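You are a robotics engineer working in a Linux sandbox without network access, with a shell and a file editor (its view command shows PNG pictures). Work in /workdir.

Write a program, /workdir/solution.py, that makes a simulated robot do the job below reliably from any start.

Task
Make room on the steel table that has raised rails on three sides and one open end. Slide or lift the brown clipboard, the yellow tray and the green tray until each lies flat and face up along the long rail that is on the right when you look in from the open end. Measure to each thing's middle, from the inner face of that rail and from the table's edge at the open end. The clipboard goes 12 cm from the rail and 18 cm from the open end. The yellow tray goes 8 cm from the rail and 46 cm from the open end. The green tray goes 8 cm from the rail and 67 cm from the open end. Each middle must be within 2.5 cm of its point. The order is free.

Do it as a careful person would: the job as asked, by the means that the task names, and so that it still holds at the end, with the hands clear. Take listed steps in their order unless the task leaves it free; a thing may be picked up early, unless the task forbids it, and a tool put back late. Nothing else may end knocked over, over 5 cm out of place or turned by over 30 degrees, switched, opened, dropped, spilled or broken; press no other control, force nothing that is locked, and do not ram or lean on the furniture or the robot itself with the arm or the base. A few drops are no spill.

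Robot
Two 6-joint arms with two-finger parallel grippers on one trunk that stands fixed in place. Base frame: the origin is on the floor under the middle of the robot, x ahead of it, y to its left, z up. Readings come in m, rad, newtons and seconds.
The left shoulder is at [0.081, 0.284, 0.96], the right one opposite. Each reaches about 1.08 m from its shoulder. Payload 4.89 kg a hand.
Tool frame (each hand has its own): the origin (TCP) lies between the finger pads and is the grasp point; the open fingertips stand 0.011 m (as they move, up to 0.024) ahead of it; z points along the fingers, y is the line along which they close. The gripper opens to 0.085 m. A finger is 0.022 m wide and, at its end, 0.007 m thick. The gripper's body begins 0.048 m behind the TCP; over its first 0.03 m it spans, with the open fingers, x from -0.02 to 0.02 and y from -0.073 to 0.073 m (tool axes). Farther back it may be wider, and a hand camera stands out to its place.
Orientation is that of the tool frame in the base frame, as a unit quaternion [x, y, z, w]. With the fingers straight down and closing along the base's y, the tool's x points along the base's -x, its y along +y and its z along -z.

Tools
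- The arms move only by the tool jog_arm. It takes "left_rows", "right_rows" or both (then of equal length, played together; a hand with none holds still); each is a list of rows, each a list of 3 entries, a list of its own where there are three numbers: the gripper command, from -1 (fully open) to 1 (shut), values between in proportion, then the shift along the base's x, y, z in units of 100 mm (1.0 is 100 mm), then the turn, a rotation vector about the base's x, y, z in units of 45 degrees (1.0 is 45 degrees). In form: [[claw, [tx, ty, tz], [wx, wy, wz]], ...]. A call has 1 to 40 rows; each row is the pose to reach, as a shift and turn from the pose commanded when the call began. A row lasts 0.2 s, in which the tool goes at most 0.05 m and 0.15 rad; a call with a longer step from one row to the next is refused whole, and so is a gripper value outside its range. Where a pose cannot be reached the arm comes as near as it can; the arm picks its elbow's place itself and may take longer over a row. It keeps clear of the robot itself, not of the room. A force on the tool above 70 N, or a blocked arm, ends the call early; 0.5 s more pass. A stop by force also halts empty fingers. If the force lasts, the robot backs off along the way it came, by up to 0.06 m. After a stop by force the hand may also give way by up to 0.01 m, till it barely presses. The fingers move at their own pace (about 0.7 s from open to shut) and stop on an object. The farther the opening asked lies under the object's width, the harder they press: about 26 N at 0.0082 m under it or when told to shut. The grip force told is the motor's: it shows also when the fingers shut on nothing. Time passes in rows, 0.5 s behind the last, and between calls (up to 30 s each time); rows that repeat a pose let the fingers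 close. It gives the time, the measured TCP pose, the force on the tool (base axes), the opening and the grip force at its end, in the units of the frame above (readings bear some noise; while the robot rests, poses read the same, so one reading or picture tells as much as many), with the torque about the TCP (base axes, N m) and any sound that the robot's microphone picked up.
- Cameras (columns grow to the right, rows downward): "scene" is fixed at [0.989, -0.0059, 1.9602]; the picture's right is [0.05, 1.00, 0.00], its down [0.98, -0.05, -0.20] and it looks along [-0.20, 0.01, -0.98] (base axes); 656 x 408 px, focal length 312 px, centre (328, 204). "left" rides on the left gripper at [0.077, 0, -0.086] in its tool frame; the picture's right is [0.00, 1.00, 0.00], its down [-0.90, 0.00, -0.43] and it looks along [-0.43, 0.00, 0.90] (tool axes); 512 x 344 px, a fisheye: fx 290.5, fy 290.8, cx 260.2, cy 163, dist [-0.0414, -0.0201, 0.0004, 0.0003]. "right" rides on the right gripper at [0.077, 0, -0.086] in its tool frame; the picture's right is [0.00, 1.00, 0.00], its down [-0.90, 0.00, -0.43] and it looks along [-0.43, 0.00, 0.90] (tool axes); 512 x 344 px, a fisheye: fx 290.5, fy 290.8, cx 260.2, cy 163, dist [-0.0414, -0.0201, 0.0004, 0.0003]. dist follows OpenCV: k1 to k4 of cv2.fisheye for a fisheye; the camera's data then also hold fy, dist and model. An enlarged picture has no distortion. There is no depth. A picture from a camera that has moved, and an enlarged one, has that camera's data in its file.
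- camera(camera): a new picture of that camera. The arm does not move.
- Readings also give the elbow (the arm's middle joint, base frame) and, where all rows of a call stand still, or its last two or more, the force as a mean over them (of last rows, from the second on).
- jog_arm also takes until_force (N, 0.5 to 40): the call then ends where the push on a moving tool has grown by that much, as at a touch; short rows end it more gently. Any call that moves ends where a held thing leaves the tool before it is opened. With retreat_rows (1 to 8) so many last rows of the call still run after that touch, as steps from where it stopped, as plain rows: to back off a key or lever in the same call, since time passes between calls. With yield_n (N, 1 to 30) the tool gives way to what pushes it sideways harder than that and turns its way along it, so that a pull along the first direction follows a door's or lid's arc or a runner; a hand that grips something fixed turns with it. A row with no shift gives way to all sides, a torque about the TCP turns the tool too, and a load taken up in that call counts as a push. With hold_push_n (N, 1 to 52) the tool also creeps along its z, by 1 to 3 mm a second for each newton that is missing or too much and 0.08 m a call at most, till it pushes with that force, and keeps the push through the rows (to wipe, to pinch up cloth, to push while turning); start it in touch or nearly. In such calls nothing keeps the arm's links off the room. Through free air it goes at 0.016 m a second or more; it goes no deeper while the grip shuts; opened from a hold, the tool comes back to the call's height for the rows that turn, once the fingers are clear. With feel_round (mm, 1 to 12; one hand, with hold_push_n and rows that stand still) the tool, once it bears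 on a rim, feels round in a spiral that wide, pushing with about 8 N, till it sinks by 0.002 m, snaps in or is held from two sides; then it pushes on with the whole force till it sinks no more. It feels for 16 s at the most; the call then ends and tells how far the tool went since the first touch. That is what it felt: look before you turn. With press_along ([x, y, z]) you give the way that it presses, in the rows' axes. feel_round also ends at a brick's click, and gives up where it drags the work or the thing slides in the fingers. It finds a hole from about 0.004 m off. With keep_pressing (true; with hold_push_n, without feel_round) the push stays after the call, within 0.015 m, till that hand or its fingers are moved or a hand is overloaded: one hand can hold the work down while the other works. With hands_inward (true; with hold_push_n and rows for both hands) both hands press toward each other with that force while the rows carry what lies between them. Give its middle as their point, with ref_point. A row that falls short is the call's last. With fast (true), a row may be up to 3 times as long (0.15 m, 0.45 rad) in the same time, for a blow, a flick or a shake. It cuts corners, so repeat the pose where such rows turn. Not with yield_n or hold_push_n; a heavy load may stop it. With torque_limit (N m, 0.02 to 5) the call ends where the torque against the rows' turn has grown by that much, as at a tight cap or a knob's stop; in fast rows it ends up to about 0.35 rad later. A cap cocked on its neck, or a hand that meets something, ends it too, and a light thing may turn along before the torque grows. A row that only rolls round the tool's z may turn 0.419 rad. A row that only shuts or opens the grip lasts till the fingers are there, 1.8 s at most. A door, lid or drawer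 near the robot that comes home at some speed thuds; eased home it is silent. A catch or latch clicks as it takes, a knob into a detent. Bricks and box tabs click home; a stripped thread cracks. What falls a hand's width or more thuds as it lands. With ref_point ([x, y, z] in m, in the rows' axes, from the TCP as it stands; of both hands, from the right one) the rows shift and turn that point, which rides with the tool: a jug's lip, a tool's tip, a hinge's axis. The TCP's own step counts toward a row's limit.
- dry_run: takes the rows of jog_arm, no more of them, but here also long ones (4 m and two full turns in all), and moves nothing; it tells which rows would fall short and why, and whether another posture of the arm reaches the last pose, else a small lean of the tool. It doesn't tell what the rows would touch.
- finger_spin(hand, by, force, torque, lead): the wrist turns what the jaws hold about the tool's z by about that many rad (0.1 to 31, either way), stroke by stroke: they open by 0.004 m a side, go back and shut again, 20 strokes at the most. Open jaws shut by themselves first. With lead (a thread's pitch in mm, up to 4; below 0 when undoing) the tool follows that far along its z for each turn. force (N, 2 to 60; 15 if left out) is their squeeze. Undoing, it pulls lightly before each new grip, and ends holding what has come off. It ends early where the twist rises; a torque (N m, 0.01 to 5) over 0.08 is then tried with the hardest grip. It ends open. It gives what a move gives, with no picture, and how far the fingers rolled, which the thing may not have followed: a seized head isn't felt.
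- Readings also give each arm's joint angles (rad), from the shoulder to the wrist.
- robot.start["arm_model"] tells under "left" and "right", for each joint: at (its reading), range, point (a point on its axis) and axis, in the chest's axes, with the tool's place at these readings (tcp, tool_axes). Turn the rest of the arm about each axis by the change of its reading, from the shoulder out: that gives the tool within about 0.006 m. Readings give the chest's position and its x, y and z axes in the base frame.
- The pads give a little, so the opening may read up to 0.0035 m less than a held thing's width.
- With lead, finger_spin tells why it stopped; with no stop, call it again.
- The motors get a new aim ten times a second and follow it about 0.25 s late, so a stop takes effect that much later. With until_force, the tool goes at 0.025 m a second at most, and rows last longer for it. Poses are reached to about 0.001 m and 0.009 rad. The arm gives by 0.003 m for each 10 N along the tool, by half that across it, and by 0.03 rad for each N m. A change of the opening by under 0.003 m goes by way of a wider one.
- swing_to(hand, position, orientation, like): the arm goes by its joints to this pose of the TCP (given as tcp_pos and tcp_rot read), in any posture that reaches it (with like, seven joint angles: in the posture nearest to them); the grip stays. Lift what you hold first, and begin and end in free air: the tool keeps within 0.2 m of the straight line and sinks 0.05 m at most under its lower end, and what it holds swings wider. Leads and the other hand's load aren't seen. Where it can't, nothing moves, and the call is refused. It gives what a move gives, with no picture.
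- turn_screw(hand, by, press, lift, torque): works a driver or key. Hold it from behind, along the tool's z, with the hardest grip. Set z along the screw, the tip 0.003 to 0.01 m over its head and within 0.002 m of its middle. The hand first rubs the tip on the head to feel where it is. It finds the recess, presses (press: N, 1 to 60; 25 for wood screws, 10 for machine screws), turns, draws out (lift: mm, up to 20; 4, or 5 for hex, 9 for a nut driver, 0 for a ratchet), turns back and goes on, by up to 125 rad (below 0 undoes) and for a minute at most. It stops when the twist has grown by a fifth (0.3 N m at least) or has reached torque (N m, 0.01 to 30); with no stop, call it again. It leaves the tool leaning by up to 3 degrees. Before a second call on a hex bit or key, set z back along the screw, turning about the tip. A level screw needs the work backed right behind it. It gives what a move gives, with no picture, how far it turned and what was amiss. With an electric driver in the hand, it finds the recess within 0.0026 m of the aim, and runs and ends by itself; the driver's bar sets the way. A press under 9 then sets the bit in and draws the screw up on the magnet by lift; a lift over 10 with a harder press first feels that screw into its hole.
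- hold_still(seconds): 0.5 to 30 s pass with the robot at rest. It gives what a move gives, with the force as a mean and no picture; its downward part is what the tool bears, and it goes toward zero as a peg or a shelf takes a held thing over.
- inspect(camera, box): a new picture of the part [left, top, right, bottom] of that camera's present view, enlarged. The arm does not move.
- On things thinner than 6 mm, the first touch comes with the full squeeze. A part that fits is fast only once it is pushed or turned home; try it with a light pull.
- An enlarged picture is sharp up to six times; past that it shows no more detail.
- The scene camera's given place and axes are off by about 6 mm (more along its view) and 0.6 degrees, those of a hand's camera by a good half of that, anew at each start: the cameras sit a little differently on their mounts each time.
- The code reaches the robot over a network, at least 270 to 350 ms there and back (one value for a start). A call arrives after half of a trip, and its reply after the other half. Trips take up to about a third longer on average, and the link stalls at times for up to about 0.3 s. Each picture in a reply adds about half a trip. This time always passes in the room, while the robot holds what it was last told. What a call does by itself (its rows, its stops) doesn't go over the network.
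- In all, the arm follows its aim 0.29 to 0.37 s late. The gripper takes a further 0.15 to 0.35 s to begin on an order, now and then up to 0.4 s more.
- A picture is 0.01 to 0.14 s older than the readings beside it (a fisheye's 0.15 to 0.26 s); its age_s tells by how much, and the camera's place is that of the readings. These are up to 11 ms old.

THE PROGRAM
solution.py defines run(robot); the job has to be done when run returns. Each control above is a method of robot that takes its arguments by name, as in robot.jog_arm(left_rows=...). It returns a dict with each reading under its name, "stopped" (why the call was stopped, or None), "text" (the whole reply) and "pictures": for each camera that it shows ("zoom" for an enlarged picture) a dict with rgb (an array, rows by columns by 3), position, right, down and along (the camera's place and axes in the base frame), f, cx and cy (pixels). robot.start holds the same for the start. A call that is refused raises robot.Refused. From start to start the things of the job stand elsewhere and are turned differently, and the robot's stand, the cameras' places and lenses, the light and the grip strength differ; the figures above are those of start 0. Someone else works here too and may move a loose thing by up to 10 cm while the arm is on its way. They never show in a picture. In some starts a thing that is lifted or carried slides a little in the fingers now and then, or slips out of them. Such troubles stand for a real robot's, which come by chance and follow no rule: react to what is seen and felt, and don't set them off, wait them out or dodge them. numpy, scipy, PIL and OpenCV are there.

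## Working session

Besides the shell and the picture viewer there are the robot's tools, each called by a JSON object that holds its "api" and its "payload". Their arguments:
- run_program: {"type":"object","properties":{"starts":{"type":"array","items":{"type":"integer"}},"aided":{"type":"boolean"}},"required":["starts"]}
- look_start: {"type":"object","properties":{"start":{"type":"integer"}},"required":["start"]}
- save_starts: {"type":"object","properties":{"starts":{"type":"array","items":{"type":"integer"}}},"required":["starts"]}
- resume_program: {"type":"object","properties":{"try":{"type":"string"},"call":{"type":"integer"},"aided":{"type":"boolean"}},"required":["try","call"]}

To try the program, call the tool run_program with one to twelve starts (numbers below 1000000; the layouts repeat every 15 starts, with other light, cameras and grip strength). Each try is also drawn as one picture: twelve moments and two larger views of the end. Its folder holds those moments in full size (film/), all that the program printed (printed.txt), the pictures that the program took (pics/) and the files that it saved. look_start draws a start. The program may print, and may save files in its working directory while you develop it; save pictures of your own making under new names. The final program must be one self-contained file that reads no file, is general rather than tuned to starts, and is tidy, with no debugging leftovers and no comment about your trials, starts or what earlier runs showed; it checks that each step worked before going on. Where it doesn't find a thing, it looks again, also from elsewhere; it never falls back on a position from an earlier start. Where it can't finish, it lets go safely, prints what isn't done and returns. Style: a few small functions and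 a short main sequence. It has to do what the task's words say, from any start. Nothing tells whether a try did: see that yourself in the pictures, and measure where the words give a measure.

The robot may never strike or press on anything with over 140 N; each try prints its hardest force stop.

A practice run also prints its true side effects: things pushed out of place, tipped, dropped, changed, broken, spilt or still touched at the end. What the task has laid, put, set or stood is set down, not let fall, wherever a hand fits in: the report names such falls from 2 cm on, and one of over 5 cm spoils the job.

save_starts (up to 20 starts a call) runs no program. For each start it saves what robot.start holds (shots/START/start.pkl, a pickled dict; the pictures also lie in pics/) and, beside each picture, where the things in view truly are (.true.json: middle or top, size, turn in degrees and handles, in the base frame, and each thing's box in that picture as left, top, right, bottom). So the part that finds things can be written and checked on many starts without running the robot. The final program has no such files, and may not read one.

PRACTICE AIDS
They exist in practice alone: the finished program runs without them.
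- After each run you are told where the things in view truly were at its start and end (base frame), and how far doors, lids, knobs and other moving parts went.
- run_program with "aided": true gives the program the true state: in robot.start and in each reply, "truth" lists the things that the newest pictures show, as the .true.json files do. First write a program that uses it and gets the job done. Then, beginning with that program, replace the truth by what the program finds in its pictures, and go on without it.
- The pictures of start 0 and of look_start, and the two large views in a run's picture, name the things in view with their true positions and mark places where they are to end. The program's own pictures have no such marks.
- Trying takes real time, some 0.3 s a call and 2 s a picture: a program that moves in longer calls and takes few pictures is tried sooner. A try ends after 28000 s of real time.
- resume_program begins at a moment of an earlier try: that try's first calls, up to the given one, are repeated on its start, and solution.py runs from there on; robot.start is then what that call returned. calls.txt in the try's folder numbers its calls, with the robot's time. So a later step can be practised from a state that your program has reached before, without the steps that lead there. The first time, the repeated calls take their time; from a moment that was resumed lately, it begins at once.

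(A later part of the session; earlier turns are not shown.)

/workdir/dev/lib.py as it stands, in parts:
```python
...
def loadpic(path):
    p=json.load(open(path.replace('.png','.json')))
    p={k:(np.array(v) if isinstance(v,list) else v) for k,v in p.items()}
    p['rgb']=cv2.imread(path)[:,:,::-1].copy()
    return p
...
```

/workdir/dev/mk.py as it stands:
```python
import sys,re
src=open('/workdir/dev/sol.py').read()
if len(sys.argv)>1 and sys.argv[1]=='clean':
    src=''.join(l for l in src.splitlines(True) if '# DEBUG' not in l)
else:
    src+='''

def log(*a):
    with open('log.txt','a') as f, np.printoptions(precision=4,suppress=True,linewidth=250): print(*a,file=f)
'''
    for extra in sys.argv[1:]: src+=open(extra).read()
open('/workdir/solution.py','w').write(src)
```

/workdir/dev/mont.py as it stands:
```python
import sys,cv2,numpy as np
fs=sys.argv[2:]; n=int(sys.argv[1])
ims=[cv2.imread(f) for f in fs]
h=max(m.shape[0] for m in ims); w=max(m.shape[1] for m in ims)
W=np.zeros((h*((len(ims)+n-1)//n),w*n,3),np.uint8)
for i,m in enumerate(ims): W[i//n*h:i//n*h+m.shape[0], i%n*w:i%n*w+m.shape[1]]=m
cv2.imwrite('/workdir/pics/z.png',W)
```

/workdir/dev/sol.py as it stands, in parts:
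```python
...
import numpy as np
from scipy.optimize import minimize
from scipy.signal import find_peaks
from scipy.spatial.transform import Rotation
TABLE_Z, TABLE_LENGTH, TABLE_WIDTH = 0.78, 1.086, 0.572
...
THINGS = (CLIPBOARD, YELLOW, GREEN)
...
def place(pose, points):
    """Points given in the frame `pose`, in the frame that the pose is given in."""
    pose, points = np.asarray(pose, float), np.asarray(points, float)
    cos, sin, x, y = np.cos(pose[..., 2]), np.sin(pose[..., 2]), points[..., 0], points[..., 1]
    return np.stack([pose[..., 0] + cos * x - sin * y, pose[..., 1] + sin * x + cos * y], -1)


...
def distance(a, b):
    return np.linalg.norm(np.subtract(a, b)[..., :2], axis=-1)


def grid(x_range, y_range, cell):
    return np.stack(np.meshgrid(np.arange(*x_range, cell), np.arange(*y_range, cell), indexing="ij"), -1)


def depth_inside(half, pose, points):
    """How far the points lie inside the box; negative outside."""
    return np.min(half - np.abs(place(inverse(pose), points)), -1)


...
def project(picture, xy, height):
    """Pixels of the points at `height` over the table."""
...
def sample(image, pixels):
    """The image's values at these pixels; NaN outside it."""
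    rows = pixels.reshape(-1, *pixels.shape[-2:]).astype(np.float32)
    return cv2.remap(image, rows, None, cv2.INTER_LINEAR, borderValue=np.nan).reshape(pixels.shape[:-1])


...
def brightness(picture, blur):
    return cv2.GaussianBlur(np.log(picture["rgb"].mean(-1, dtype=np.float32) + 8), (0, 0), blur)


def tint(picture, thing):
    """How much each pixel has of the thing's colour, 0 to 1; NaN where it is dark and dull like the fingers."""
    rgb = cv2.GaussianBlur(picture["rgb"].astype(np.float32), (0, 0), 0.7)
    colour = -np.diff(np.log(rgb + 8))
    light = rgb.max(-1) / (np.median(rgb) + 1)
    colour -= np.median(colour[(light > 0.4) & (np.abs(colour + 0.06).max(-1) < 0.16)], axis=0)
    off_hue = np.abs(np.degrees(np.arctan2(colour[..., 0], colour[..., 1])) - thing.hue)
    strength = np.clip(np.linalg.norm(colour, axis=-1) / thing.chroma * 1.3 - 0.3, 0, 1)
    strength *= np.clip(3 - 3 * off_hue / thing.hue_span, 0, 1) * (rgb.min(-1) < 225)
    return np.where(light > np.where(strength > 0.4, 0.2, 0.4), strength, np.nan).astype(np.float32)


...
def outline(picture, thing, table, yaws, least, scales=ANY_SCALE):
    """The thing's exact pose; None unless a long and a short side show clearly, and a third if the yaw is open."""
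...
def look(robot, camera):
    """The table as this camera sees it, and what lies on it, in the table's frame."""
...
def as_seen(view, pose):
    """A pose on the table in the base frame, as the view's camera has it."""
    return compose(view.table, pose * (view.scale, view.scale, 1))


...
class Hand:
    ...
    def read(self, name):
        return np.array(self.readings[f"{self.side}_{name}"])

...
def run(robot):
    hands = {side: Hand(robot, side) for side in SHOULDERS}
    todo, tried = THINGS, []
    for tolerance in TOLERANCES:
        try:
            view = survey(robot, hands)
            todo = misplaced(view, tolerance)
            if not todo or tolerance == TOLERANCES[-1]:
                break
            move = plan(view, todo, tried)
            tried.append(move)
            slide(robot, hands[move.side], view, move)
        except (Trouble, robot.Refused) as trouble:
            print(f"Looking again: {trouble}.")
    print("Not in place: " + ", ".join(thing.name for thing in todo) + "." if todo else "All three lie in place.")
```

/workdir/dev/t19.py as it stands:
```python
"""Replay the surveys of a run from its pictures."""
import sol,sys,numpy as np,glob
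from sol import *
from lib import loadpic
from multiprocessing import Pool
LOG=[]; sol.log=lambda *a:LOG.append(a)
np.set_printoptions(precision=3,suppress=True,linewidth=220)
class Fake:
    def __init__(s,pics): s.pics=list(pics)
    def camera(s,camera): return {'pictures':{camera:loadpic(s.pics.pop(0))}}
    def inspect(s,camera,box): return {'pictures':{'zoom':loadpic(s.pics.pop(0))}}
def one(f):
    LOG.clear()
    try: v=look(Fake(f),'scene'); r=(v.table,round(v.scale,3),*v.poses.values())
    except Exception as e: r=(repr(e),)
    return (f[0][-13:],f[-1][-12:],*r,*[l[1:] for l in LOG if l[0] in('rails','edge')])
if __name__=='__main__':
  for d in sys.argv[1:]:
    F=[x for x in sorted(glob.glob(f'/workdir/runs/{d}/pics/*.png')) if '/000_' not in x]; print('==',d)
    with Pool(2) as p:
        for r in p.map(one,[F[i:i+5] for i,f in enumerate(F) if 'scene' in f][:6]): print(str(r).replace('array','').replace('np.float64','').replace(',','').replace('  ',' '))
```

View /workdir/pics/z.png

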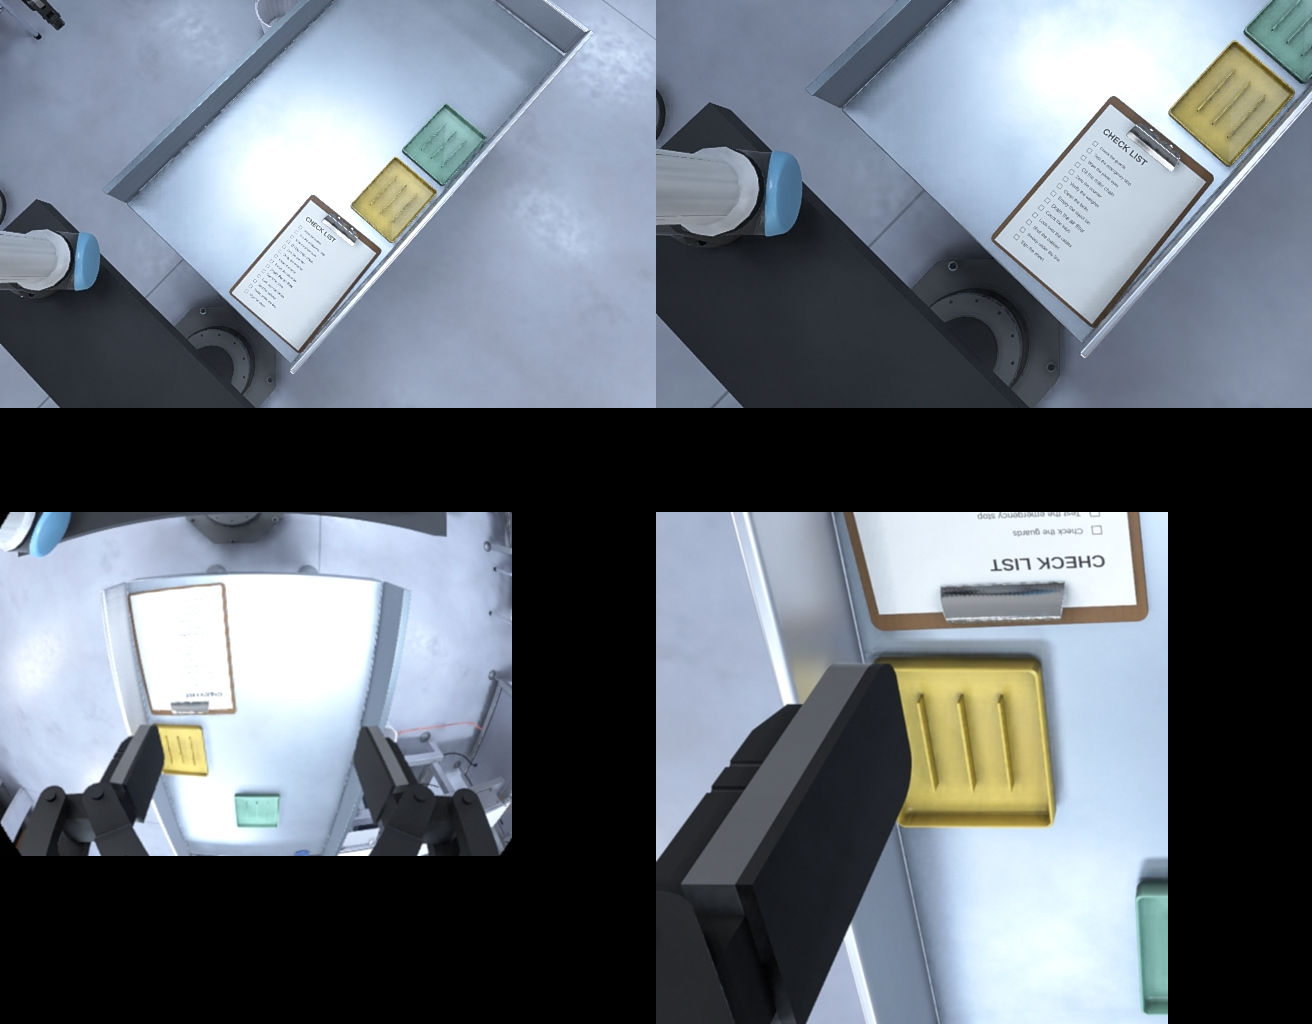

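```bash
cd /workdir/dev; cat > t21.py <<'E'
import sol,sys,glob,numpy as np,cv2
from sol import *
from lib import loadpic
from t19 import Fake
d=sys.argv[1]; first=sys.argv[2]
F=[x for x in sorted(glob.glob(f'/workdir/runs/{d}/pics/*.png'))]
i=[k for k,f in enumerate(F) if first in f][0]
keep={}
def oe(picture,table,poses,cell=0.001):
    area = grid((-0.18, 0.22), (0.015, TABLE_WIDTH - 0.015), cell)
    points = place(table, area)
    view = sample(brightness(picture, 0.8), project(picture, points, 0))
    slope = np.abs(cv2.blur(np.gradient(view, axis=0), (21, 3)))
    bare = np.isfinite(slope)
    for thing, pose in poses.items():
        bare &= depth_inside(thing.half, pose, points) < -0.018
    profile = np.where(bare, slope / (slope + 0.004), 0).sum(1) / (bare.sum(1) + 30)
    keep.update(view=view,slope=slope,bare=bare,profile=profile,x=area[:,0,0]); print(table, np.isfinite(view).mean())
    return 0
sol.open_edge=oe
look(Fake(F[i:i+5]),'scene')
v=keep['view']; a=np.nan_to_num((v-np.nanmin(v))/(np.nanmax(v)-np.nanmin(v))*255)
s=np.nan_to_num(keep['slope']/(keep['slope']+0.004)*255)
b=keep['bare']*255
P=np.zeros((len(a),300)); 
for r,p in enumerate(keep['profile']): P[r,:int(p*300)]=255
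cv2.imwrite('/workdir/pics/z.png',np.vstack([np.hstack([a,s]),np.hstack([b,P,np.zeros((len(a),a.shape[1]-300))])]).astype(np.uint8))
pk,_=find_peaks(keep['profile'],prominence=0.05); print(keep['x'][pk],keep['profile'][pk])
E
python3 t21.py 023_start105013 004_scene
```

```text
[ 0.28  -0.167 -0.001] 0.993639298892989
[] []
```

View /workdir/pics/z.png

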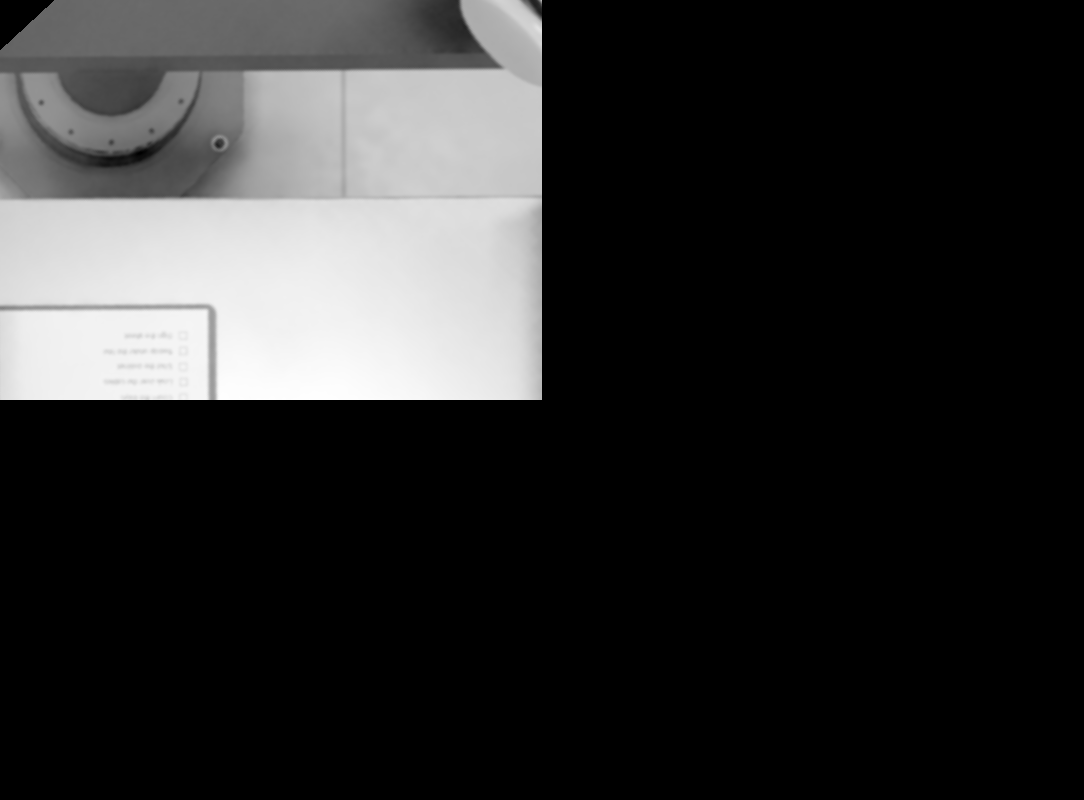

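```bash
cd /workdir/dev; P=/workdir/runs/023_start105013/pics; ls $P | grep png | sed -n 58,90p | tr '\n' ' '; cat > t22.py <<'E'
import sol,sys,glob,numpy as np,cv2
from sol import *
from t19 import Fake,LOG
d=sys.argv[1]
F=[x for x in sorted(glob.glob(f'/workdir/runs/{d}/pics/*.png'))]
for first in sys.argv[2:]:
    i=[k for k,f in enumerate(F) if first in f][0]
    LOG.clear(); cam=first.split('_')[1]
    try: v=look(Fake(F[i:i+5]),cam); print(first,'ok')
    except Exception as e: print(first,repr(e))
    for l in LOG: print('   ',*l)
E
R=$(ls $P | grep right.png | sed -n 3p); Lf=$(ls $P | grep left.png | awk -F_ '$1>130' | head -1); echo; echo $R $Lf; python3 t22.py 023_start105013 024_left 101_left 109_right ${R%.png} ${Lf%.png}
```

```text
132_zoom.png 133_zoom.png 136_scene.png 137_zoom.png 138_zoom.png 139_zoom.png 140_zoom.png 145_left.png 146_zoom.png 147_zoom.png 152_right.png 153_zoom.png 154_zoom.png 159_scene.png 160_zoom.png 161_zoom.png 162_zoom.png 163_zoom.png 166_scene.png 167_zoom.png 168_zoom.png 169_zoom.png 170_zoom.png 174_left.png 175_zoom.png 177_zoom.png 181_right.png 182_zoom.png 183_zoom.png 189_scene.png 190_zoom.png 191_zoom.png 192_zoom.png 
152_right.png 145_left.png
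024_left ok
    rails [ 0.28  -0.185  0.001  1.01 ] 0.6251115192938141
    outline clipboard None [ 0.569 -0.06  -0.004  0.998] [0.49  0.941 0.947 0.854]
    outline yellow tray None [ 0.836 -0.008 -0.005  0.993] [0.828 0.079 0.984 0.991]
    outline green tray None [ 1.027  0.111 -0.007  1.002] [0.859 0.587 0.972 0.958]
    edge [-0.118 -0.111  0.017  0.022] [0.688 0.9   0.852 0.885]
    view left [ 0.3   -0.185  0.001] 1.0097176561267083 [ 0.266  0.124 -0.005] [ 0.531  0.174 -0.006] [ 0.721  0.292 -0.007] [1.048 0.48  0.   ] 0.66451096534729
101_left Trouble('the yellow tray does not show')
    rails [ 0.28  -0.185  0.001  1.01 ] 0.6152240898616823
    outline clipboard None [ 0.484 -0.06   0.047  0.998] [0.697 0.927 0.931 0.916]
    outline yellow tray None [ 0.763 -0.104 -0.004  0.997] [0.927 0.    0.972 0.   ]
109_right ok
    rails [ 0.28  -0.178 -0.001  0.985] 0.6030885386921536
    outline clipboard None [ 0.482 -0.061  0.05   0.994] [0.761 0.944 0.948 0.957]
    outline yellow tray None [ 0.759 -0.101  0.002  0.997] [0.96  0.    0.986 0.998]
    outline green tray None [1.02  0.111 0.001 0.987] [0.894 0.766 0.982 0.985]
    edge [-0.12  -0.112  0.015  0.021] [0.687 0.868 0.852 0.91 ]
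    view right [ 0.299 -0.178 -0.001] 0.9850228324426084 [0.186 0.12  0.05 ] [0.467 0.079 0.003] [0.732 0.295 0.001] [1.04  0.472 0.   ] 0.6720108985900879
152_right Trouble('the yellow tray does not show')
    rails [ 0.28  -0.18  -0.001  0.987] 0.6170321438404798
    outline clipboard None [ 0.482 -0.061  0.052  0.994] [0.765 0.939 0.893 0.965]
    outline yellow tray None [ 0.767 -0.101  0.001  0.997] [0.    0.114 0.998 0.995]
145_left Trouble('the yellow tray does not show')
    rails [ 0.28  -0.185  0.001  1.01 ] 0.6124388199026939
    outline clipboard None [ 0.484 -0.06   0.046  0.998] [0.7   0.925 0.936 0.921]
    outline yellow tray None [ 0.768 -0.102  0.001  0.97 ] [0.051 0.18  0.963 0.   ]
```

```bash
cd /workdir/dev; P=/workdir/runs/023_start105013/pics; python3 mont.py 2 $P/145_left.png $P/147_zoom.png $P/152_right.png $P/154_zoom.png
```

```text
(no output)
```

View /workdir/pics/z.png

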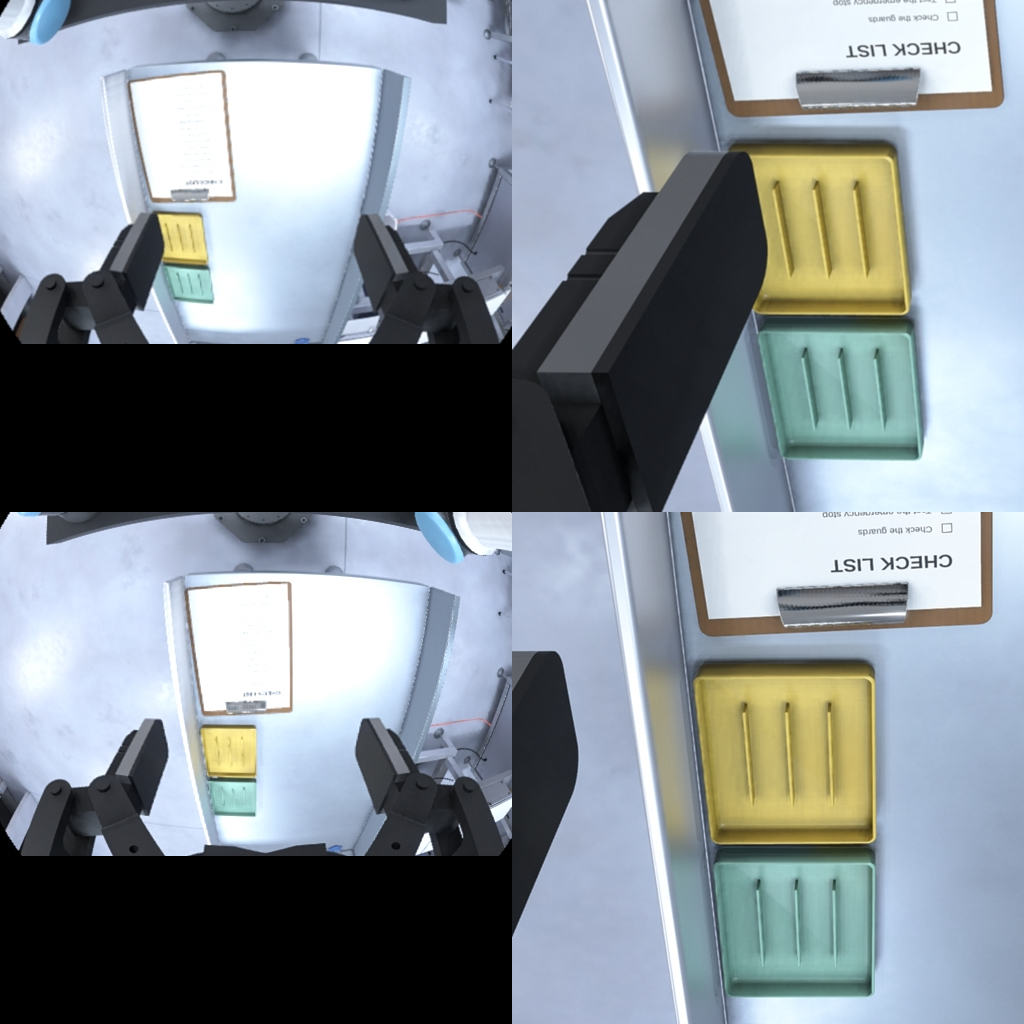

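```bash
cd /workdir/dev; cp sol.py sol_v2.py; python3 - <<'E'
s=open('sol.py').read()
s=s.replace("""    slope = np.abs(cv2.blur(np.gradient(view, axis=0), (21, 3)))
    bare = np.isfinite(slope)
""","""    slope = np.abs(cv2.blur(np.nan_to_num(np.gradient(view, axis=0)), (21, 3)))
    bare = np.isfinite(view)
""")
s=s.replace('''    """How much each pixel has of the thing's colour, 0 to 1; NaN where it is dark and dull like the fingers."""''','''    """How much each pixel has of the thing's colour, 0 to 1; NaN in broad dark, dull areas like the fingers."""''')
s=s.replace("""    return np.where(light > np.where(strength > 0.4, 0.2, 0.4), strength, np.nan).astype(np.float32)
""","""    dull = light < np.where(strength > 0.4, 0.2, 0.4)
    return np.where(binary_opening(dull, np.ones((15, 15))), np.nan, strength).astype(np.float32)
""")
s=s.replace("from scipy.optimize import minimize\n","from scipy.ndimage import binary_opening\nfrom scipy.optimize import minimize\n")
open('sol.py','w').write(s)
E
diff sol_v2.py sol.py; python3 t22.py 023_start105013 004_scene 129_scene 101_left 109_right 152_right 145_left; cat t17.py; ls /workdir/runs | wc -l; nproc
```

```text
11a12
> from scipy.ndimage import binary_opening
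145c146
<     """How much each pixel has of the thing's colour, 0 to 1; NaN where it is dark and dull like the fingers."""
---
>     """How much each pixel has of the thing's colour, 0 to 1; NaN in broad dark, dull areas like the fingers."""
153c154,155
<     return np.where(light > np.where(strength > 0.4, 0.2, 0.4), strength, np.nan).astype(np.float32)
---
>     dull = light < np.where(strength > 0.4, 0.2, 0.4)
>     return np.where(binary_opening(dull, np.ones((15, 15))), np.nan, strength).astype(np.float32)
245,246c247,248
<     slope = np.abs(cv2.blur(np.gradient(view, axis=0), (21, 3)))
<     bare = np.isfinite(slope)
---
>     slope = np.abs(cv2.blur(np.nan_to_num(np.gradient(view, axis=0)), (21, 3)))
>     bare = np.isfinite(view)
004_scene ok
    rails [ 0.28  -0.167 -0.001  0.989] 0.7086724825778028
    outline clipboard None [ 0.563 -0.049  0.008  0.984] [0.717 0.382 0.68  0.874]
    outline yellow tray None [0.828 0.003 0.004 0.976] [0.931 0.972 0.944 0.946]
    outline green tray None [1.014 0.123 0.006 0.978] [0.931 0.943 0.95  0.955]
    edge [-0.125 -0.11   0.018] [0.76  0.837 0.915]
    view scene [ 0.296 -0.167 -0.001] 0.9891990853247128 [0.27  0.12  0.009] [0.537 0.172 0.005] [0.726 0.293 0.006] [-0.032  0.196  0.   ] 0.05833333358168602
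129_scene ok
    rails [ 0.28  -0.168 -0.001  0.991] 0.7116930619856999
    outline clipboard None [ 0.479 -0.05   0.059  0.986] [0.695 0.544 0.818 0.89 ]
    outline yellow tray None [ 0.756 -0.089  0.005  0.975] [0.956 0.976 0.924 0.952]
    outline green tray None [ 0.952 -0.09  -0.008  0.983] [0.838 0.917 0.879 0.871]
    edge [-0.125 -0.11   0.018] [0.753 0.814 0.904]
    view scene [ 0.296 -0.168 -0.001] 0.9911217921353553 [0.184 0.12  0.06 ] [0.464 0.08  0.005] [ 0.662  0.079 -0.007] [-0.032  0.196  0.   ] 0.057999998331069946
101_left ok
    rails [ 0.28  -0.185  0.001  1.01 ] 0.6152240898616823
    outline clipboard None [ 0.484 -0.06   0.047  0.998] [0.697 0.927 0.931 0.916]
    outline yellow tray None [ 0.765 -0.102 -0.002  0.98 ] [0.928 0.897 0.973 0.   ]
    outline green tray fisheye [1.019 0.11  0.003 0.997] [0.336 0.505 0.582 0.548]
    edge [-0.112 -0.107  0.016  0.021] [0.876 0.566 0.84  0.899]
    view left [ 0.299 -0.185  0.001] 1.0100253841886442 [0.183 0.123 0.046] [ 0.461  0.082 -0.003] [0.713 0.291 0.002] [1.048 0.48  0.   ] 0.6349508762359619
109_right ok
    rails [ 0.28  -0.178 -0.001  0.985] 0.6030885386921536
    outline clipboard None [ 0.482 -0.061  0.05   0.994] [0.761 0.944 0.948 0.957]
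    outline yellow tray None [ 0.761 -0.101  0.001  0.985] [0.874 0.855 0.908 0.937]
    outline green tray None [1.02  0.111 0.001 0.987] [0.894 0.766 0.982 0.985]
    edge [-0.12  -0.112  0.015  0.021] [0.687 0.868 0.852 0.91 ]
    view right [ 0.299 -0.178 -0.001] 0.9850228324426084 [0.186 0.12  0.05 ] [0.469 0.079 0.001] [0.732 0.295 0.001] [1.04  0.472 0.   ] 0.685968279838562
152_right ok
    rails [ 0.28  -0.18  -0.001  0.987] 0.6170321438404798
    outline clipboard None [ 0.482 -0.061  0.052  0.994] [0.765 0.939 0.893 0.965]
    outline yellow tray None [ 0.762 -0.101 -0.002  0.995] [0.766 0.89  0.992 0.993]
    outline green tray None [ 0.952 -0.089 -0.007  0.983] [0.662 0.802 0.701 0.582]
    edge [-0.125 -0.11   0.018] [0.759 0.846 0.912]
    view right [ 0.296 -0.18  -0.001] 0.98650679296561 [0.188 0.121 0.052] [ 0.473  0.08  -0.001] [ 0.665  0.092 -0.006] [1.044 0.476 0.   ] 0.6671445369720459
145_left ok
    rails [ 0.28  -0.185  0.001  1.01 ] 0.6124388199026939
    outline clipboard None [ 0.484 -0.06   0.046  0.998] [0.7   0.925 0.936 0.921]
    outline yellow tray None [ 0.766 -0.103 -0.01   0.993] [0.741 0.893 0.97  0.   ]
    outline green tray fisheye [ 0.963 -0.105 -0.006  1.003] [0.019 0.705 0.531 0.398]
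    edge [-0.111 -0.097  0.015  0.021] [0.866 0.589 0.844 0.902]
    view left [ 0.299 -0.185  0.001] 1.0098223037031269 [0.183 0.123 0.046] [ 0.462  0.081 -0.01 ] [ 0.658  0.079 -0.006] [1.048 0.48  0.   ] 0.6514790058135986
"""Replay every outline() call of logged runs."""
import sol,sys,numpy as np,glob,re
from sol import *
from lib import loadpic
from multiprocessing import Pool
LOG=[]; sol.log=lambda *a:LOG.append(a)
np.set_printoptions(precision=3,suppress=True,linewidth=220)
def vecs(l): return [np.array(v.split(),float) for v in re.findall(r'\[(.*?)\]',l)]
def one(d):
    pics=[x for x in sorted(glob.glob(d+'/pics/*.png')) if '/000_' not in x]; out=[]; last=None
    for l in open(d+'/log.txt').read().splitlines():
        k=l.split()[0]
        if k=='rails' and last=='edge': continue
        last=k
        if k=='rails':
            table=vecs(l)[0][:3]; mode='survey'
            if 'zoom' not in pics[0]: pics.pop(0)
        if k=='edge': pics.pop(0)
        if k=='view': table=vecs(l)[0]; scale=float(l.split(']')[1].split()[0])
        if k=='move': yaw=vecs(l)[0][2]; mode='hover'
        if k=='outline':
            f=pics.pop(0); th=[t for t in THINGS if t.name in l][0]; old,os=vecs(l); p=loadpic(f)
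            if mode=='survey': r=outline(p,th,table,ANY_YAW,.3)
            elif mode=='hover': r=outline(p,th,table,[yaw],.15)
            else: r=outline(p,th,table,[yaw],.5,[scale])
            out.append((f[14:],mode,th.name[0],r is not None,distance(LOG[-1][3][:3],old[:3]),LOG[-1][3],LOG[-1][4],os))
            if mode=='hover': mode='drift'
    return out
with Pool(2) as p: R=sum(p.map(one,sorted(sum([glob.glob(f'/workdir/runs/{a}_*') for a in sys.argv[1:]],[]))),[])
for r in R:
    was=np.sort(r[7].reshape(2,2))[:,1].min()>dict(survey=.3,hover=.15,drift=.5)[r[1]]
    if (r[1]=="survey" and np.sort(r[6])[1]<.5) or (r[3] and r[4]>.002) or (not r[3] and r[1]!='drift') or was!=r[3]: print(*r[:4],round(r[4],4),*r[5:])
for m in 'survey','hover','drift':
    for t in 'cyg':
        Q=[r for r in R if r[1]==m and r[2]==t]; S=np.array([np.sort(r[6].reshape(2,2)) for r in Q]); sc=np.array([r[5][3] for r in Q if r[3]])
        print(m,t,len(Q),'ok',sum(r[3] for r in Q),'clear',np.sort(S[:,:,1].min(1))[:4],'third',np.sort(S[:,:,0].max(1))[:3],'scale',sc.min().round(3),sc.max().round(3))
151
2
```

```bash
cd /workdir/dev; cat > t23.py <<'E'
"""Old against new vision on recorded runs (survey, hover, drift)."""
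import sys,glob,numpy as np,sol,sol_v2 as old
from lib import loadpic
from t19 import Fake
from multiprocessing import Pool
LOG=[]; sol.log=old.log=lambda *a:LOG.append(a)
np.set_printoptions(precision=3,suppress=True,linewidth=220)
def both(f):
    out=[]
    for m in (old,sol):
        LOG.clear()
        try: r=f(m)
        except m.Trouble as e: r=None
        out.append((r,[l for l in LOG if l[0]=='outline']))
    return out
def one(d):
    F=[x for x in sorted(glob.glob(d+'/pics/*.png')) if '/000_' not in x][:60]; R=[]; view=None; n=0
    for i,f in enumerate(F):
        if 'scene' in f[-12:] and len(F[i+1:i+5])==4 and all('zoom' in g for g in F[i+1:i+5]):
            (a,la),(b,lb)=both(lambda m:m.look(Fake(F[i:i+5]),'scene')); view=b
            diff=max(sol.distance(p,q) for p,q in zip(a.poses.values(),b.poses.values())) if a and b else np.nan
            R.append((f[14:],'survey',bool(a),bool(b),diff,min(np.sort(l[4].reshape(2,2))[:,1].min() for l in la),min(np.sort(l[4].reshape(2,2))[:,1].min() for l in lb)))
        elif ('left' in f[-12:] or 'right' in f[-12:]) and view and not (len(F)>i+2 and 'zoom' in F[i+1] and 'zoom' in F[i+2]):
            p=loadpic(f); t=(sol.TABLE_Z-p['position'][2]); ax=np.array(p['along'])*0.9+np.array(p['down'])*0.43*0.2
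            aim=np.array(p['position'])+ax*t/ax[2]
            k=int(np.argmin([sol.distance(sol.as_seen(view,q),aim) for q in view.poses.values()])); yaw=list(view.poses.values())[k][2]
            jobs=[('hover',p,.15,sol.ANY_SCALE,f)]
            if len(F)>i+1 and 'zoom' in F[i+1]: jobs.append(('drift',loadpic(F[i+1]),.5,[view.scale],F[i+1]))
            for mode,pic,least,sc,g in jobs:
                (a,la),(b,lb)=both(lambda m:m.outline(pic,m.THINGS[k],view.table,[yaw],least,sc))
                e=lambda r:np.nan if r is None else sol.distance(r,sol.as_seen(view,list(view.poses.values())[k]))
                R.append((g[14:],mode+str(k),a is not None,b is not None,sol.distance(la[0][3],lb[0][3]),np.sort(la[0][4].reshape(2,2))[:,1].min(),np.sort(lb[0][4].reshape(2,2))[:,1].min(),e(a),e(b)))
    return R
if __name__=='__main__':
    with Pool(2) as p: R=sum(p.map(one,sorted(sum([glob.glob(f'/workdir/runs/{a}_*') for a in sys.argv[1:]],[])),1),[])
    for r in R:
        if '105013' not in r[0] and (r[2]!=r[3] or (r[3] and not r[4]<0.002)): print(*r[:4],np.array(r[4:]))
    for m in sorted({r[1] for r in R}):
        Q=[r for r in R if r[1]==m]; print(m,len(Q),'ok old/new',sum(r[2] for r in Q),sum(r[3] for r in Q),'weakest old',np.sort([r[5] for r in Q if r[2]])[:3],'new',np.sort([r[6] for r in Q if r[3]])[:3])
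E
export OMP_NUM_THREADS=1 OPENBLAS_NUM_THREADS=1; time timeout 570 python3 t23.py 022 023
```

```text
real	9m30.028s
user	0m1.324s
sys	0m0.177s
```

```bash
cd /workdir/dev; pkill -f t23.py; export OMP_NUM_THREADS=1 OPENBLAS_NUM_THREADS=1; time python3 - <<'E'
import t23,time
t=time.time(); R=t23.one('/workdir/runs/023_start90000'); print(time.time()-t)
for r in R: print(r)
E
```

```text
85.38157987594604
('023_start90000/pics/004_scene.png', 'survey', True, True, np.float64(0.0), np.float32(0.92912185), np.float32(0.92912185))
('023_start90000/pics/012_left.png', 'hover0', True, True, np.float64(9.907576431215528e-05), np.float32(0.4217709), np.float32(0.42166084), np.float64(0.008175494285061166), np.float64(0.008151058675040441))
('023_start90000/pics/016_zoom.png', 'drift0', True, True, np.float64(0.0001508996655877758), np.float32(0.9124347), np.float32(0.9078292), np.float64(0.0004068962702271633), np.float64(0.0002654431381397321))
('023_start90000/pics/024_scene.png', 'survey', True, True, np.float64(0.0), np.float32(0.9315587), np.float32(0.9315587))
('023_start90000/pics/032_left.png', 'hover1', True, True, np.float64(3.3707533437371424e-05), np.float32(0.93771785), np.float32(0.9373061), np.float64(0.0044285131663982374), np.float64(0.004431561352223212))
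('023_start90000/pics/038_zoom.png', 'drift1', True, True, np.float64(4.959570485372151e-05), np.float32(0.94255334), np.float32(0.9384982), np.float64(0.00044534764876182835), np.float64(0.0004353531949539427))
('023_start90000/pics/047_scene.png', 'survey', True, True, np.float64(0.0), np.float32(0.92863077), np.float32(0.92863077))
('023_start90000/pics/055_left.png', 'hover2', True, True, np.float64(3.202394884534328e-05), np.float32(0.83597076), np.float32(0.8349943), np.float64(0.007965257840262264), np.float64(0.007961231345884048))
('023_start90000/pics/061_zoom.png', 'drift2', True, True, np.float64(2.6115638319146228e-05), np.float32(0.9243323), np.float32(0.92136157), np.float64(0.0023916905215489925), np.float64(0.0023745325638089643))
('023_start90000/pics/069_scene.png', 'survey', True, True, np.float64(0.0), np.float32(0.92596555), np.float32(0.92596555))
real	1m27.252s
user	1m15.427s
sys	0m5.085s
```

```bash
cd /workdir/dev; export OMP_NUM_THREADS=1 OPENBLAS_NUM_THREADS=1; time python3 t23.py 021 022 023 > t23.out 2>&1; cat t23.out
```

```text
Still running in the background as job /tmp/bash_jobs.1000/5418b102e643 (pid 7874).
```

```bash
cat /workdir/dev/t23.out
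```

```text
021_start45001/pics/004_scene.png survey True True [0.002 0.824 0.824]
drift0 49 ok old/new 49 49 weakest old [0.641 0.71  0.718] new [0.609 0.706 0.709]
drift1 35 ok old/new 35 35 weakest old [0.7   0.824 0.846] new [0.836 0.852 0.865]
drift2 38 ok old/new 38 38 weakest old [0.713 0.735 0.841] new [0.713 0.83  0.851]
hover0 51 ok old/new 50 50 weakest old [0.293 0.361 0.365] new [0.302 0.364 0.366]
hover1 38 ok old/new 38 38 weakest old [0.777 0.846 0.866] new [0.846 0.869 0.884]
hover2 41 ok old/new 41 41 weakest old [0.798 0.813 0.833] new [0.798 0.813 0.835]
survey 167 ok old/new 160 167 weakest old [0.673 0.761 0.784] new [0.673 0.683 0.685]
```

```bash
cd /workdir/dev; python3 - <<'E'
s=open('sol.py').read()
old='''    print("Not in place: " + ", ".join(thing.name for thing in todo) + "." if todo else "All three lie in place.")'''
new='''    names = ", ".join(thing.name for thing in todo)
    print(f"Not seen in place: {names}." if todo else "All three lie in place.")'''
assert old in s
open('sol.py','w').write(s.replace(old,new))
E
python3 mk.py clean; diff final_v2.py ../solution.py; cp ../solution.py final_v3.py; md5sum ../solution.py; awk 'length>120' ../solution.py; python3 -m pyflakes ../solution.py 2>&1 | head -3
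cat > errs.py <<'E'
import sys,re,glob
for d in sorted(sum([glob.glob(f'/workdir/runs/{a}_*') for a in sys.argv[1:]],[])):
    print(d, [f.split('/')[-1] for f in glob.glob(d+'/*')]); break
E
python3 errs.py 023
```

```text
11a12
> from scipy.ndimage import binary_opening
145c146
<     """How much each pixel has of the thing's colour, 0 to 1; NaN where it is dark and dull like the fingers."""
---
>     """How much each pixel has of the thing's colour, 0 to 1; NaN in broad dark, dull areas like the fingers."""
153c154,155
<     return np.where(light > np.where(strength > 0.4, 0.2, 0.4), strength, np.nan).astype(np.float32)
---
>     dull = light < np.where(strength > 0.4, 0.2, 0.4)
>     return np.where(binary_opening(dull, np.ones((15, 15))), np.nan, strength).astype(np.float32)
243,244c245,246
<     slope = np.abs(cv2.blur(np.gradient(view, axis=0), (21, 3)))
<     bare = np.isfinite(slope)
---
>     slope = np.abs(cv2.blur(np.nan_to_num(np.gradient(view, axis=0)), (21, 3)))
>     bare = np.isfinite(view)
487c489,490
<     print("Not in place: " + ", ".join(thing.name for thing in todo) + "." if todo else "All three lie in place.")
---
>     names = ", ".join(thing.name for thing in todo)
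>     print(f"Not seen in place: {names}." if todo else "All three lie in place.")
cdf0ae89bb1b4a69958ee0f28354a0fa  ../solution.py
python3.13: No module named pyflakes
/workdir/runs/023_start105000 ['film', 'calls.txt', 'solution.py', 'printed.txt', 'pics', 'film.png']
```

{"api": "run_program", "payload": {"starts": [105013,120000,120001,120002,120003,120004,120005,120006,120007,120008,120009,120010]}}

```text
start 105013: the program ran to its end; ended at 195 s after 56 calls; force stops 0; side effects: none; picture: runs/024_start105013/film.png
truly, at the start (base frame, m): clipboard middle [0.567, -0.058, 0.789], turned -90.0 degrees; collecting table top [0.83, 0.105, 0.78], turned -90.0 degrees; syringe tray middle [0.833, -0.006, 0.79], turned -90.0 degrees; syringe tray middle [1.022, 0.113, 0.79], turned -90.0 degrees
truly, at the end (base frame, m): clipboard middle [0.479, -0.054, 0.789], turned -90.0 degrees; collecting table top [0.83, 0.105, 0.78], turned -90.0 degrees; syringe tray middle [0.757, -0.096, 0.79], turned -90.0 degrees; syringe tray middle [0.965, -0.097, 0.79], turned -91.0 degrees
All three lie in place.

start 120000: the program ran to its end; ended at 239 s after 69 calls; force stops 0; side effects: none; picture: runs/024_start120000/film.png
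truly, at the start (base frame, m): clipboard middle [0.51, 0.246, 0.789], turned -90.0 degrees; collecting table top [0.83, 0.155, 0.78], turned -90.0 degrees; syringe tray middle [0.771, 0.078, 0.79], turned -90.0 degrees; syringe tray middle [1.066, 0.207, 0.79], turned -90.0 degrees
truly, at the end (base frame, m): clipboard middle [0.48, -0.007, 0.789], turned -90.0 degrees; collecting table top [0.83, 0.155, 0.78], turned -90.0 degrees; syringe tray middle [0.76, -0.049, 0.79], turned -90.0 degrees; syringe tray middle [0.974, -0.049, 0.79], turned -90.0 degrees
Looking again: the clipboard has been moved.
All three lie in place.

start 120001: the program ran to its end; ended at 193 s after 56 calls; force stops 0; side effects: none; picture: runs/024_start120001/film.png
truly, at the start (base frame, m): clipboard middle [0.597, 0.279, 0.789], turned -90.0 degrees; collecting table top [0.83, 0.155, 0.78], turned -90.0 degrees; syringe tray middle [0.796, 0.023, 0.79], turned -90.0 degrees; syringe tray middle [1.025, 0.189, 0.79], turned -90.0 degrees
truly, at the end (base frame, m): clipboard middle [0.481, -0.005, 0.789], turned -90.0 degrees; collecting table top [0.83, 0.155, 0.78], turned -90.0 degrees; syringe tray middle [0.76, -0.046, 0.79], turned -90.0 degrees; syringe tray middle [0.969, -0.045, 0.79], turned -90.0 degrees
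All three lie in place.

start 120002: the program ran to its end; ended at 306 s after 89 calls; force stops 0; side effects: none; picture: runs/024_start120002/film.png
truly, at the start (base frame, m): clipboard middle [0.382, 0.168, 0.789], turned -90.0 degrees; collecting table top [0.78, 0.105, 0.78], turned -90.0 degrees; syringe tray middle [0.72, 0.089, 0.79], turned -90.0 degrees; syringe tray middle [0.91, 0.306, 0.79], turned -90.0 degrees
truly, at the end (base frame, m): clipboard middle [0.429, -0.057, 0.789], turned -90.0 degrees; collecting table top [0.78, 0.105, 0.78], turned -90.0 degrees; syringe tray middle [0.708, -0.099, 0.79], turned -90.0 degrees; syringe tray middle [0.917, -0.1, 0.79], turned -90.0 degrees
Looking again: the yellow tray has been moved.
All three lie in place.

start 120003: the program ran to its end; ended at 254 s after 71 calls; force stops 0; side effects: none; picture: runs/024_start120003/film.png
truly, at the start (base frame, m): clipboard middle [0.452, 0.144, 0.789], turned -90.0 degrees; collecting table top [0.78, 0.055, 0.78], turned -90.0 degrees; syringe tray middle [0.782, -0.021, 0.79], turned -90.0 degrees; syringe tray middle [1.042, 0.042, 0.79], turned -90.0 degrees
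truly, at the end (base frame, m): clipboard middle [0.43, -0.104, 0.789], turned -90.0 degrees; collecting table top [0.78, 0.055, 0.78], turned -90.0 degrees; syringe tray middle [0.711, -0.145, 0.79], turned -90.0 degrees; syringe tray middle [0.923, -0.144, 0.79], turned -91.0 degrees
Looking again: the yellow tray's wall is not in the fingers.
All three lie in place.

start 120004: the program ran to its end; ended at 243 s after 69 calls; force stops 0; side effects: none; picture: runs/024_start120004/film.png
truly, at the start (base frame, m): clipboard middle [0.341, 0.048, 0.789], turned -90.0 degrees; collecting table top [0.73, 0.055, 0.78], turned -90.0 degrees; syringe tray middle [0.689, 0.012, 0.79], turned -90.0 degrees; syringe tray middle [0.777, 0.179, 0.79], turned -90.0 degrees
truly, at the end (base frame, m): clipboard middle [0.382, -0.106, 0.789], turned -90.0 degrees; collecting table top [0.73, 0.055, 0.78], turned -90.0 degrees; syringe tray middle [0.663, -0.145, 0.79], turned -90.0 degrees; syringe tray middle [0.869, -0.142, 0.79], turned -90.0 degrees
Looking again: the clipboard has been moved.
All three lie in place.

start 120005: the program ran to its end; ended at 245 s after 71 calls; force stops 0; side effects: none; picture: runs/024_start120005/film.png
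truly, at the start (base frame, m): clipboard middle [0.47, 0.324, 0.789], turned -90.0 degrees; collecting table top [0.83, 0.155, 0.78], turned -90.0 degrees; syringe tray middle [0.754, 0.091, 0.79], turned -90.0 degrees; syringe tray middle [0.901, 0.283, 0.79], turned -90.0 degrees
truly, at the end (base frame, m): clipboard middle [0.479, -0.005, 0.789], turned -90.0 degrees; collecting table top [0.83, 0.155, 0.78], turned -90.0 degrees; syringe tray middle [0.762, -0.05, 0.79], turned -90.0 degrees; syringe tray middle [0.97, -0.049, 0.79], turned -90.0 degrees
Looking again: the yellow tray's wall is not in the fingers.
All three lie in place.

start 120006: the program ran to its end; ended at 239 s after 68 calls; force stops 0; side effects: none; picture: runs/024_start120006/film.png
truly, at the start (base frame, m): clipboard middle [0.43, 0.225, 0.789], turned -90.0 degrees; collecting table top [0.78, 0.055, 0.78], turned -90.0 degrees; syringe tray middle [0.742, -0.002, 0.79], turned -90.0 degrees; syringe tray middle [1.005, 0.172, 0.79], turned -90.0 degrees
truly, at the end (base frame, m): clipboard middle [0.432, -0.105, 0.789], turned -90.0 degrees; collecting table top [0.78, 0.055, 0.78], turned -90.0 degrees; syringe tray middle [0.711, -0.149, 0.79], turned -90.0 degrees; syringe tray middle [0.918, -0.148, 0.79], turned -90.0 degrees
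Looking again: the clipboard has been moved.
All three lie in place.

start 120007: the program ran to its end; ended at 236 s after 69 calls; force stops 0; side effects: none; picture: runs/024_start120007/film.png
truly, at the start (base frame, m): clipboard middle [0.418, 0.167, 0.789], turned -90.0 degrees; collecting table top [0.73, 0.155, 0.78], turned -90.0 degrees; syringe tray middle [0.68, 0.037, 0.79], turned -90.0 degrees; syringe tray middle [0.957, 0.16, 0.79], turned -90.0 degrees
truly, at the end (base frame, m): clipboard middle [0.383, -0.004, 0.789], turned -90.0 degrees; collecting table top [0.73, 0.155, 0.78], turned -90.0 degrees; syringe tray middle [0.66, -0.048, 0.79], turned -90.0 degrees; syringe tray middle [0.867, -0.047, 0.79], turned -90.0 degrees
Looking again: the clipboard has been moved.
All three lie in place.

start 120008: the program ran to its end; ended at 242 s after 69 calls; force stops 0; side effects: none; picture: runs/024_start120008/film.png
truly, at the start (base frame, m): clipboard middle [0.391, 0.159, 0.789], turned -90.0 degrees; collecting table top [0.78, 0.105, 0.78], turned -90.0 degrees; syringe tray middle [0.72, -0.022, 0.79], turned -90.0 degrees; syringe tray middle [0.948, 0.231, 0.79], turned -90.0 degrees
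truly, at the end (base frame, m): clipboard middle [0.431, -0.058, 0.789], turned -90.0 degrees; collecting table top [0.78, 0.105, 0.78], turned -90.0 degrees; syringe tray middle [0.708, -0.097, 0.79], turned -90.0 degrees; syringe tray middle [0.918, -0.099, 0.79], turned -90.0 degrees
Looking again: the clipboard has been moved.
All three lie in place.

start 120009: the program ran to its end; ended at 245 s after 71 calls; force stops 0; side effects: none; picture: runs/024_start120009/film.png
truly, at the start (base frame, m): clipboard middle [0.394, 0.162, 0.789], turned -90.0 degrees; collecting table top [0.73, 0.105, 0.78], turned -90.0 degrees; syringe tray middle [0.665, 0.031, 0.79], turned -90.0 degrees; syringe tray middle [1.0, 0.075, 0.79], turned -90.0 degrees
truly, at the end (base frame, m): clipboard middle [0.391, -0.058, 0.789], turned -90.0 degrees; collecting table top [0.73, 0.105, 0.78], turned -90.0 degrees; syringe tray middle [0.67, -0.098, 0.79], turned -90.0 degrees; syringe tray middle [0.881, -0.098, 0.79], turned -90.0 degrees
Looking again: the yellow tray's wall is not in the fingers.
All three lie in place.

start 120010: the program ran to its end; ended at 195 s after 56 calls; force stops 0; side effects: none; picture: runs/024_start120010/film.png
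truly, at the start (base frame, m): clipboard middle [0.363, 0.198, 0.789], turned -90.0 degrees; collecting table top [0.73, 0.105, 0.78], turned -90.0 degrees; syringe tray middle [0.681, 0.005, 0.79], turned -90.0 degrees; syringe tray middle [0.883, 0.198, 0.79], turned -90.0 degrees
truly, at the end (base frame, m): clipboard middle [0.384, -0.054, 0.789], turned -90.0 degrees; collecting table top [0.73, 0.105, 0.78], turned -90.0 degrees; syringe tray middle [0.662, -0.096, 0.79], turned -90.0 degrees; syringe tray middle [0.872, -0.094, 0.79], turned -90.0 degrees
All three lie in place.
```

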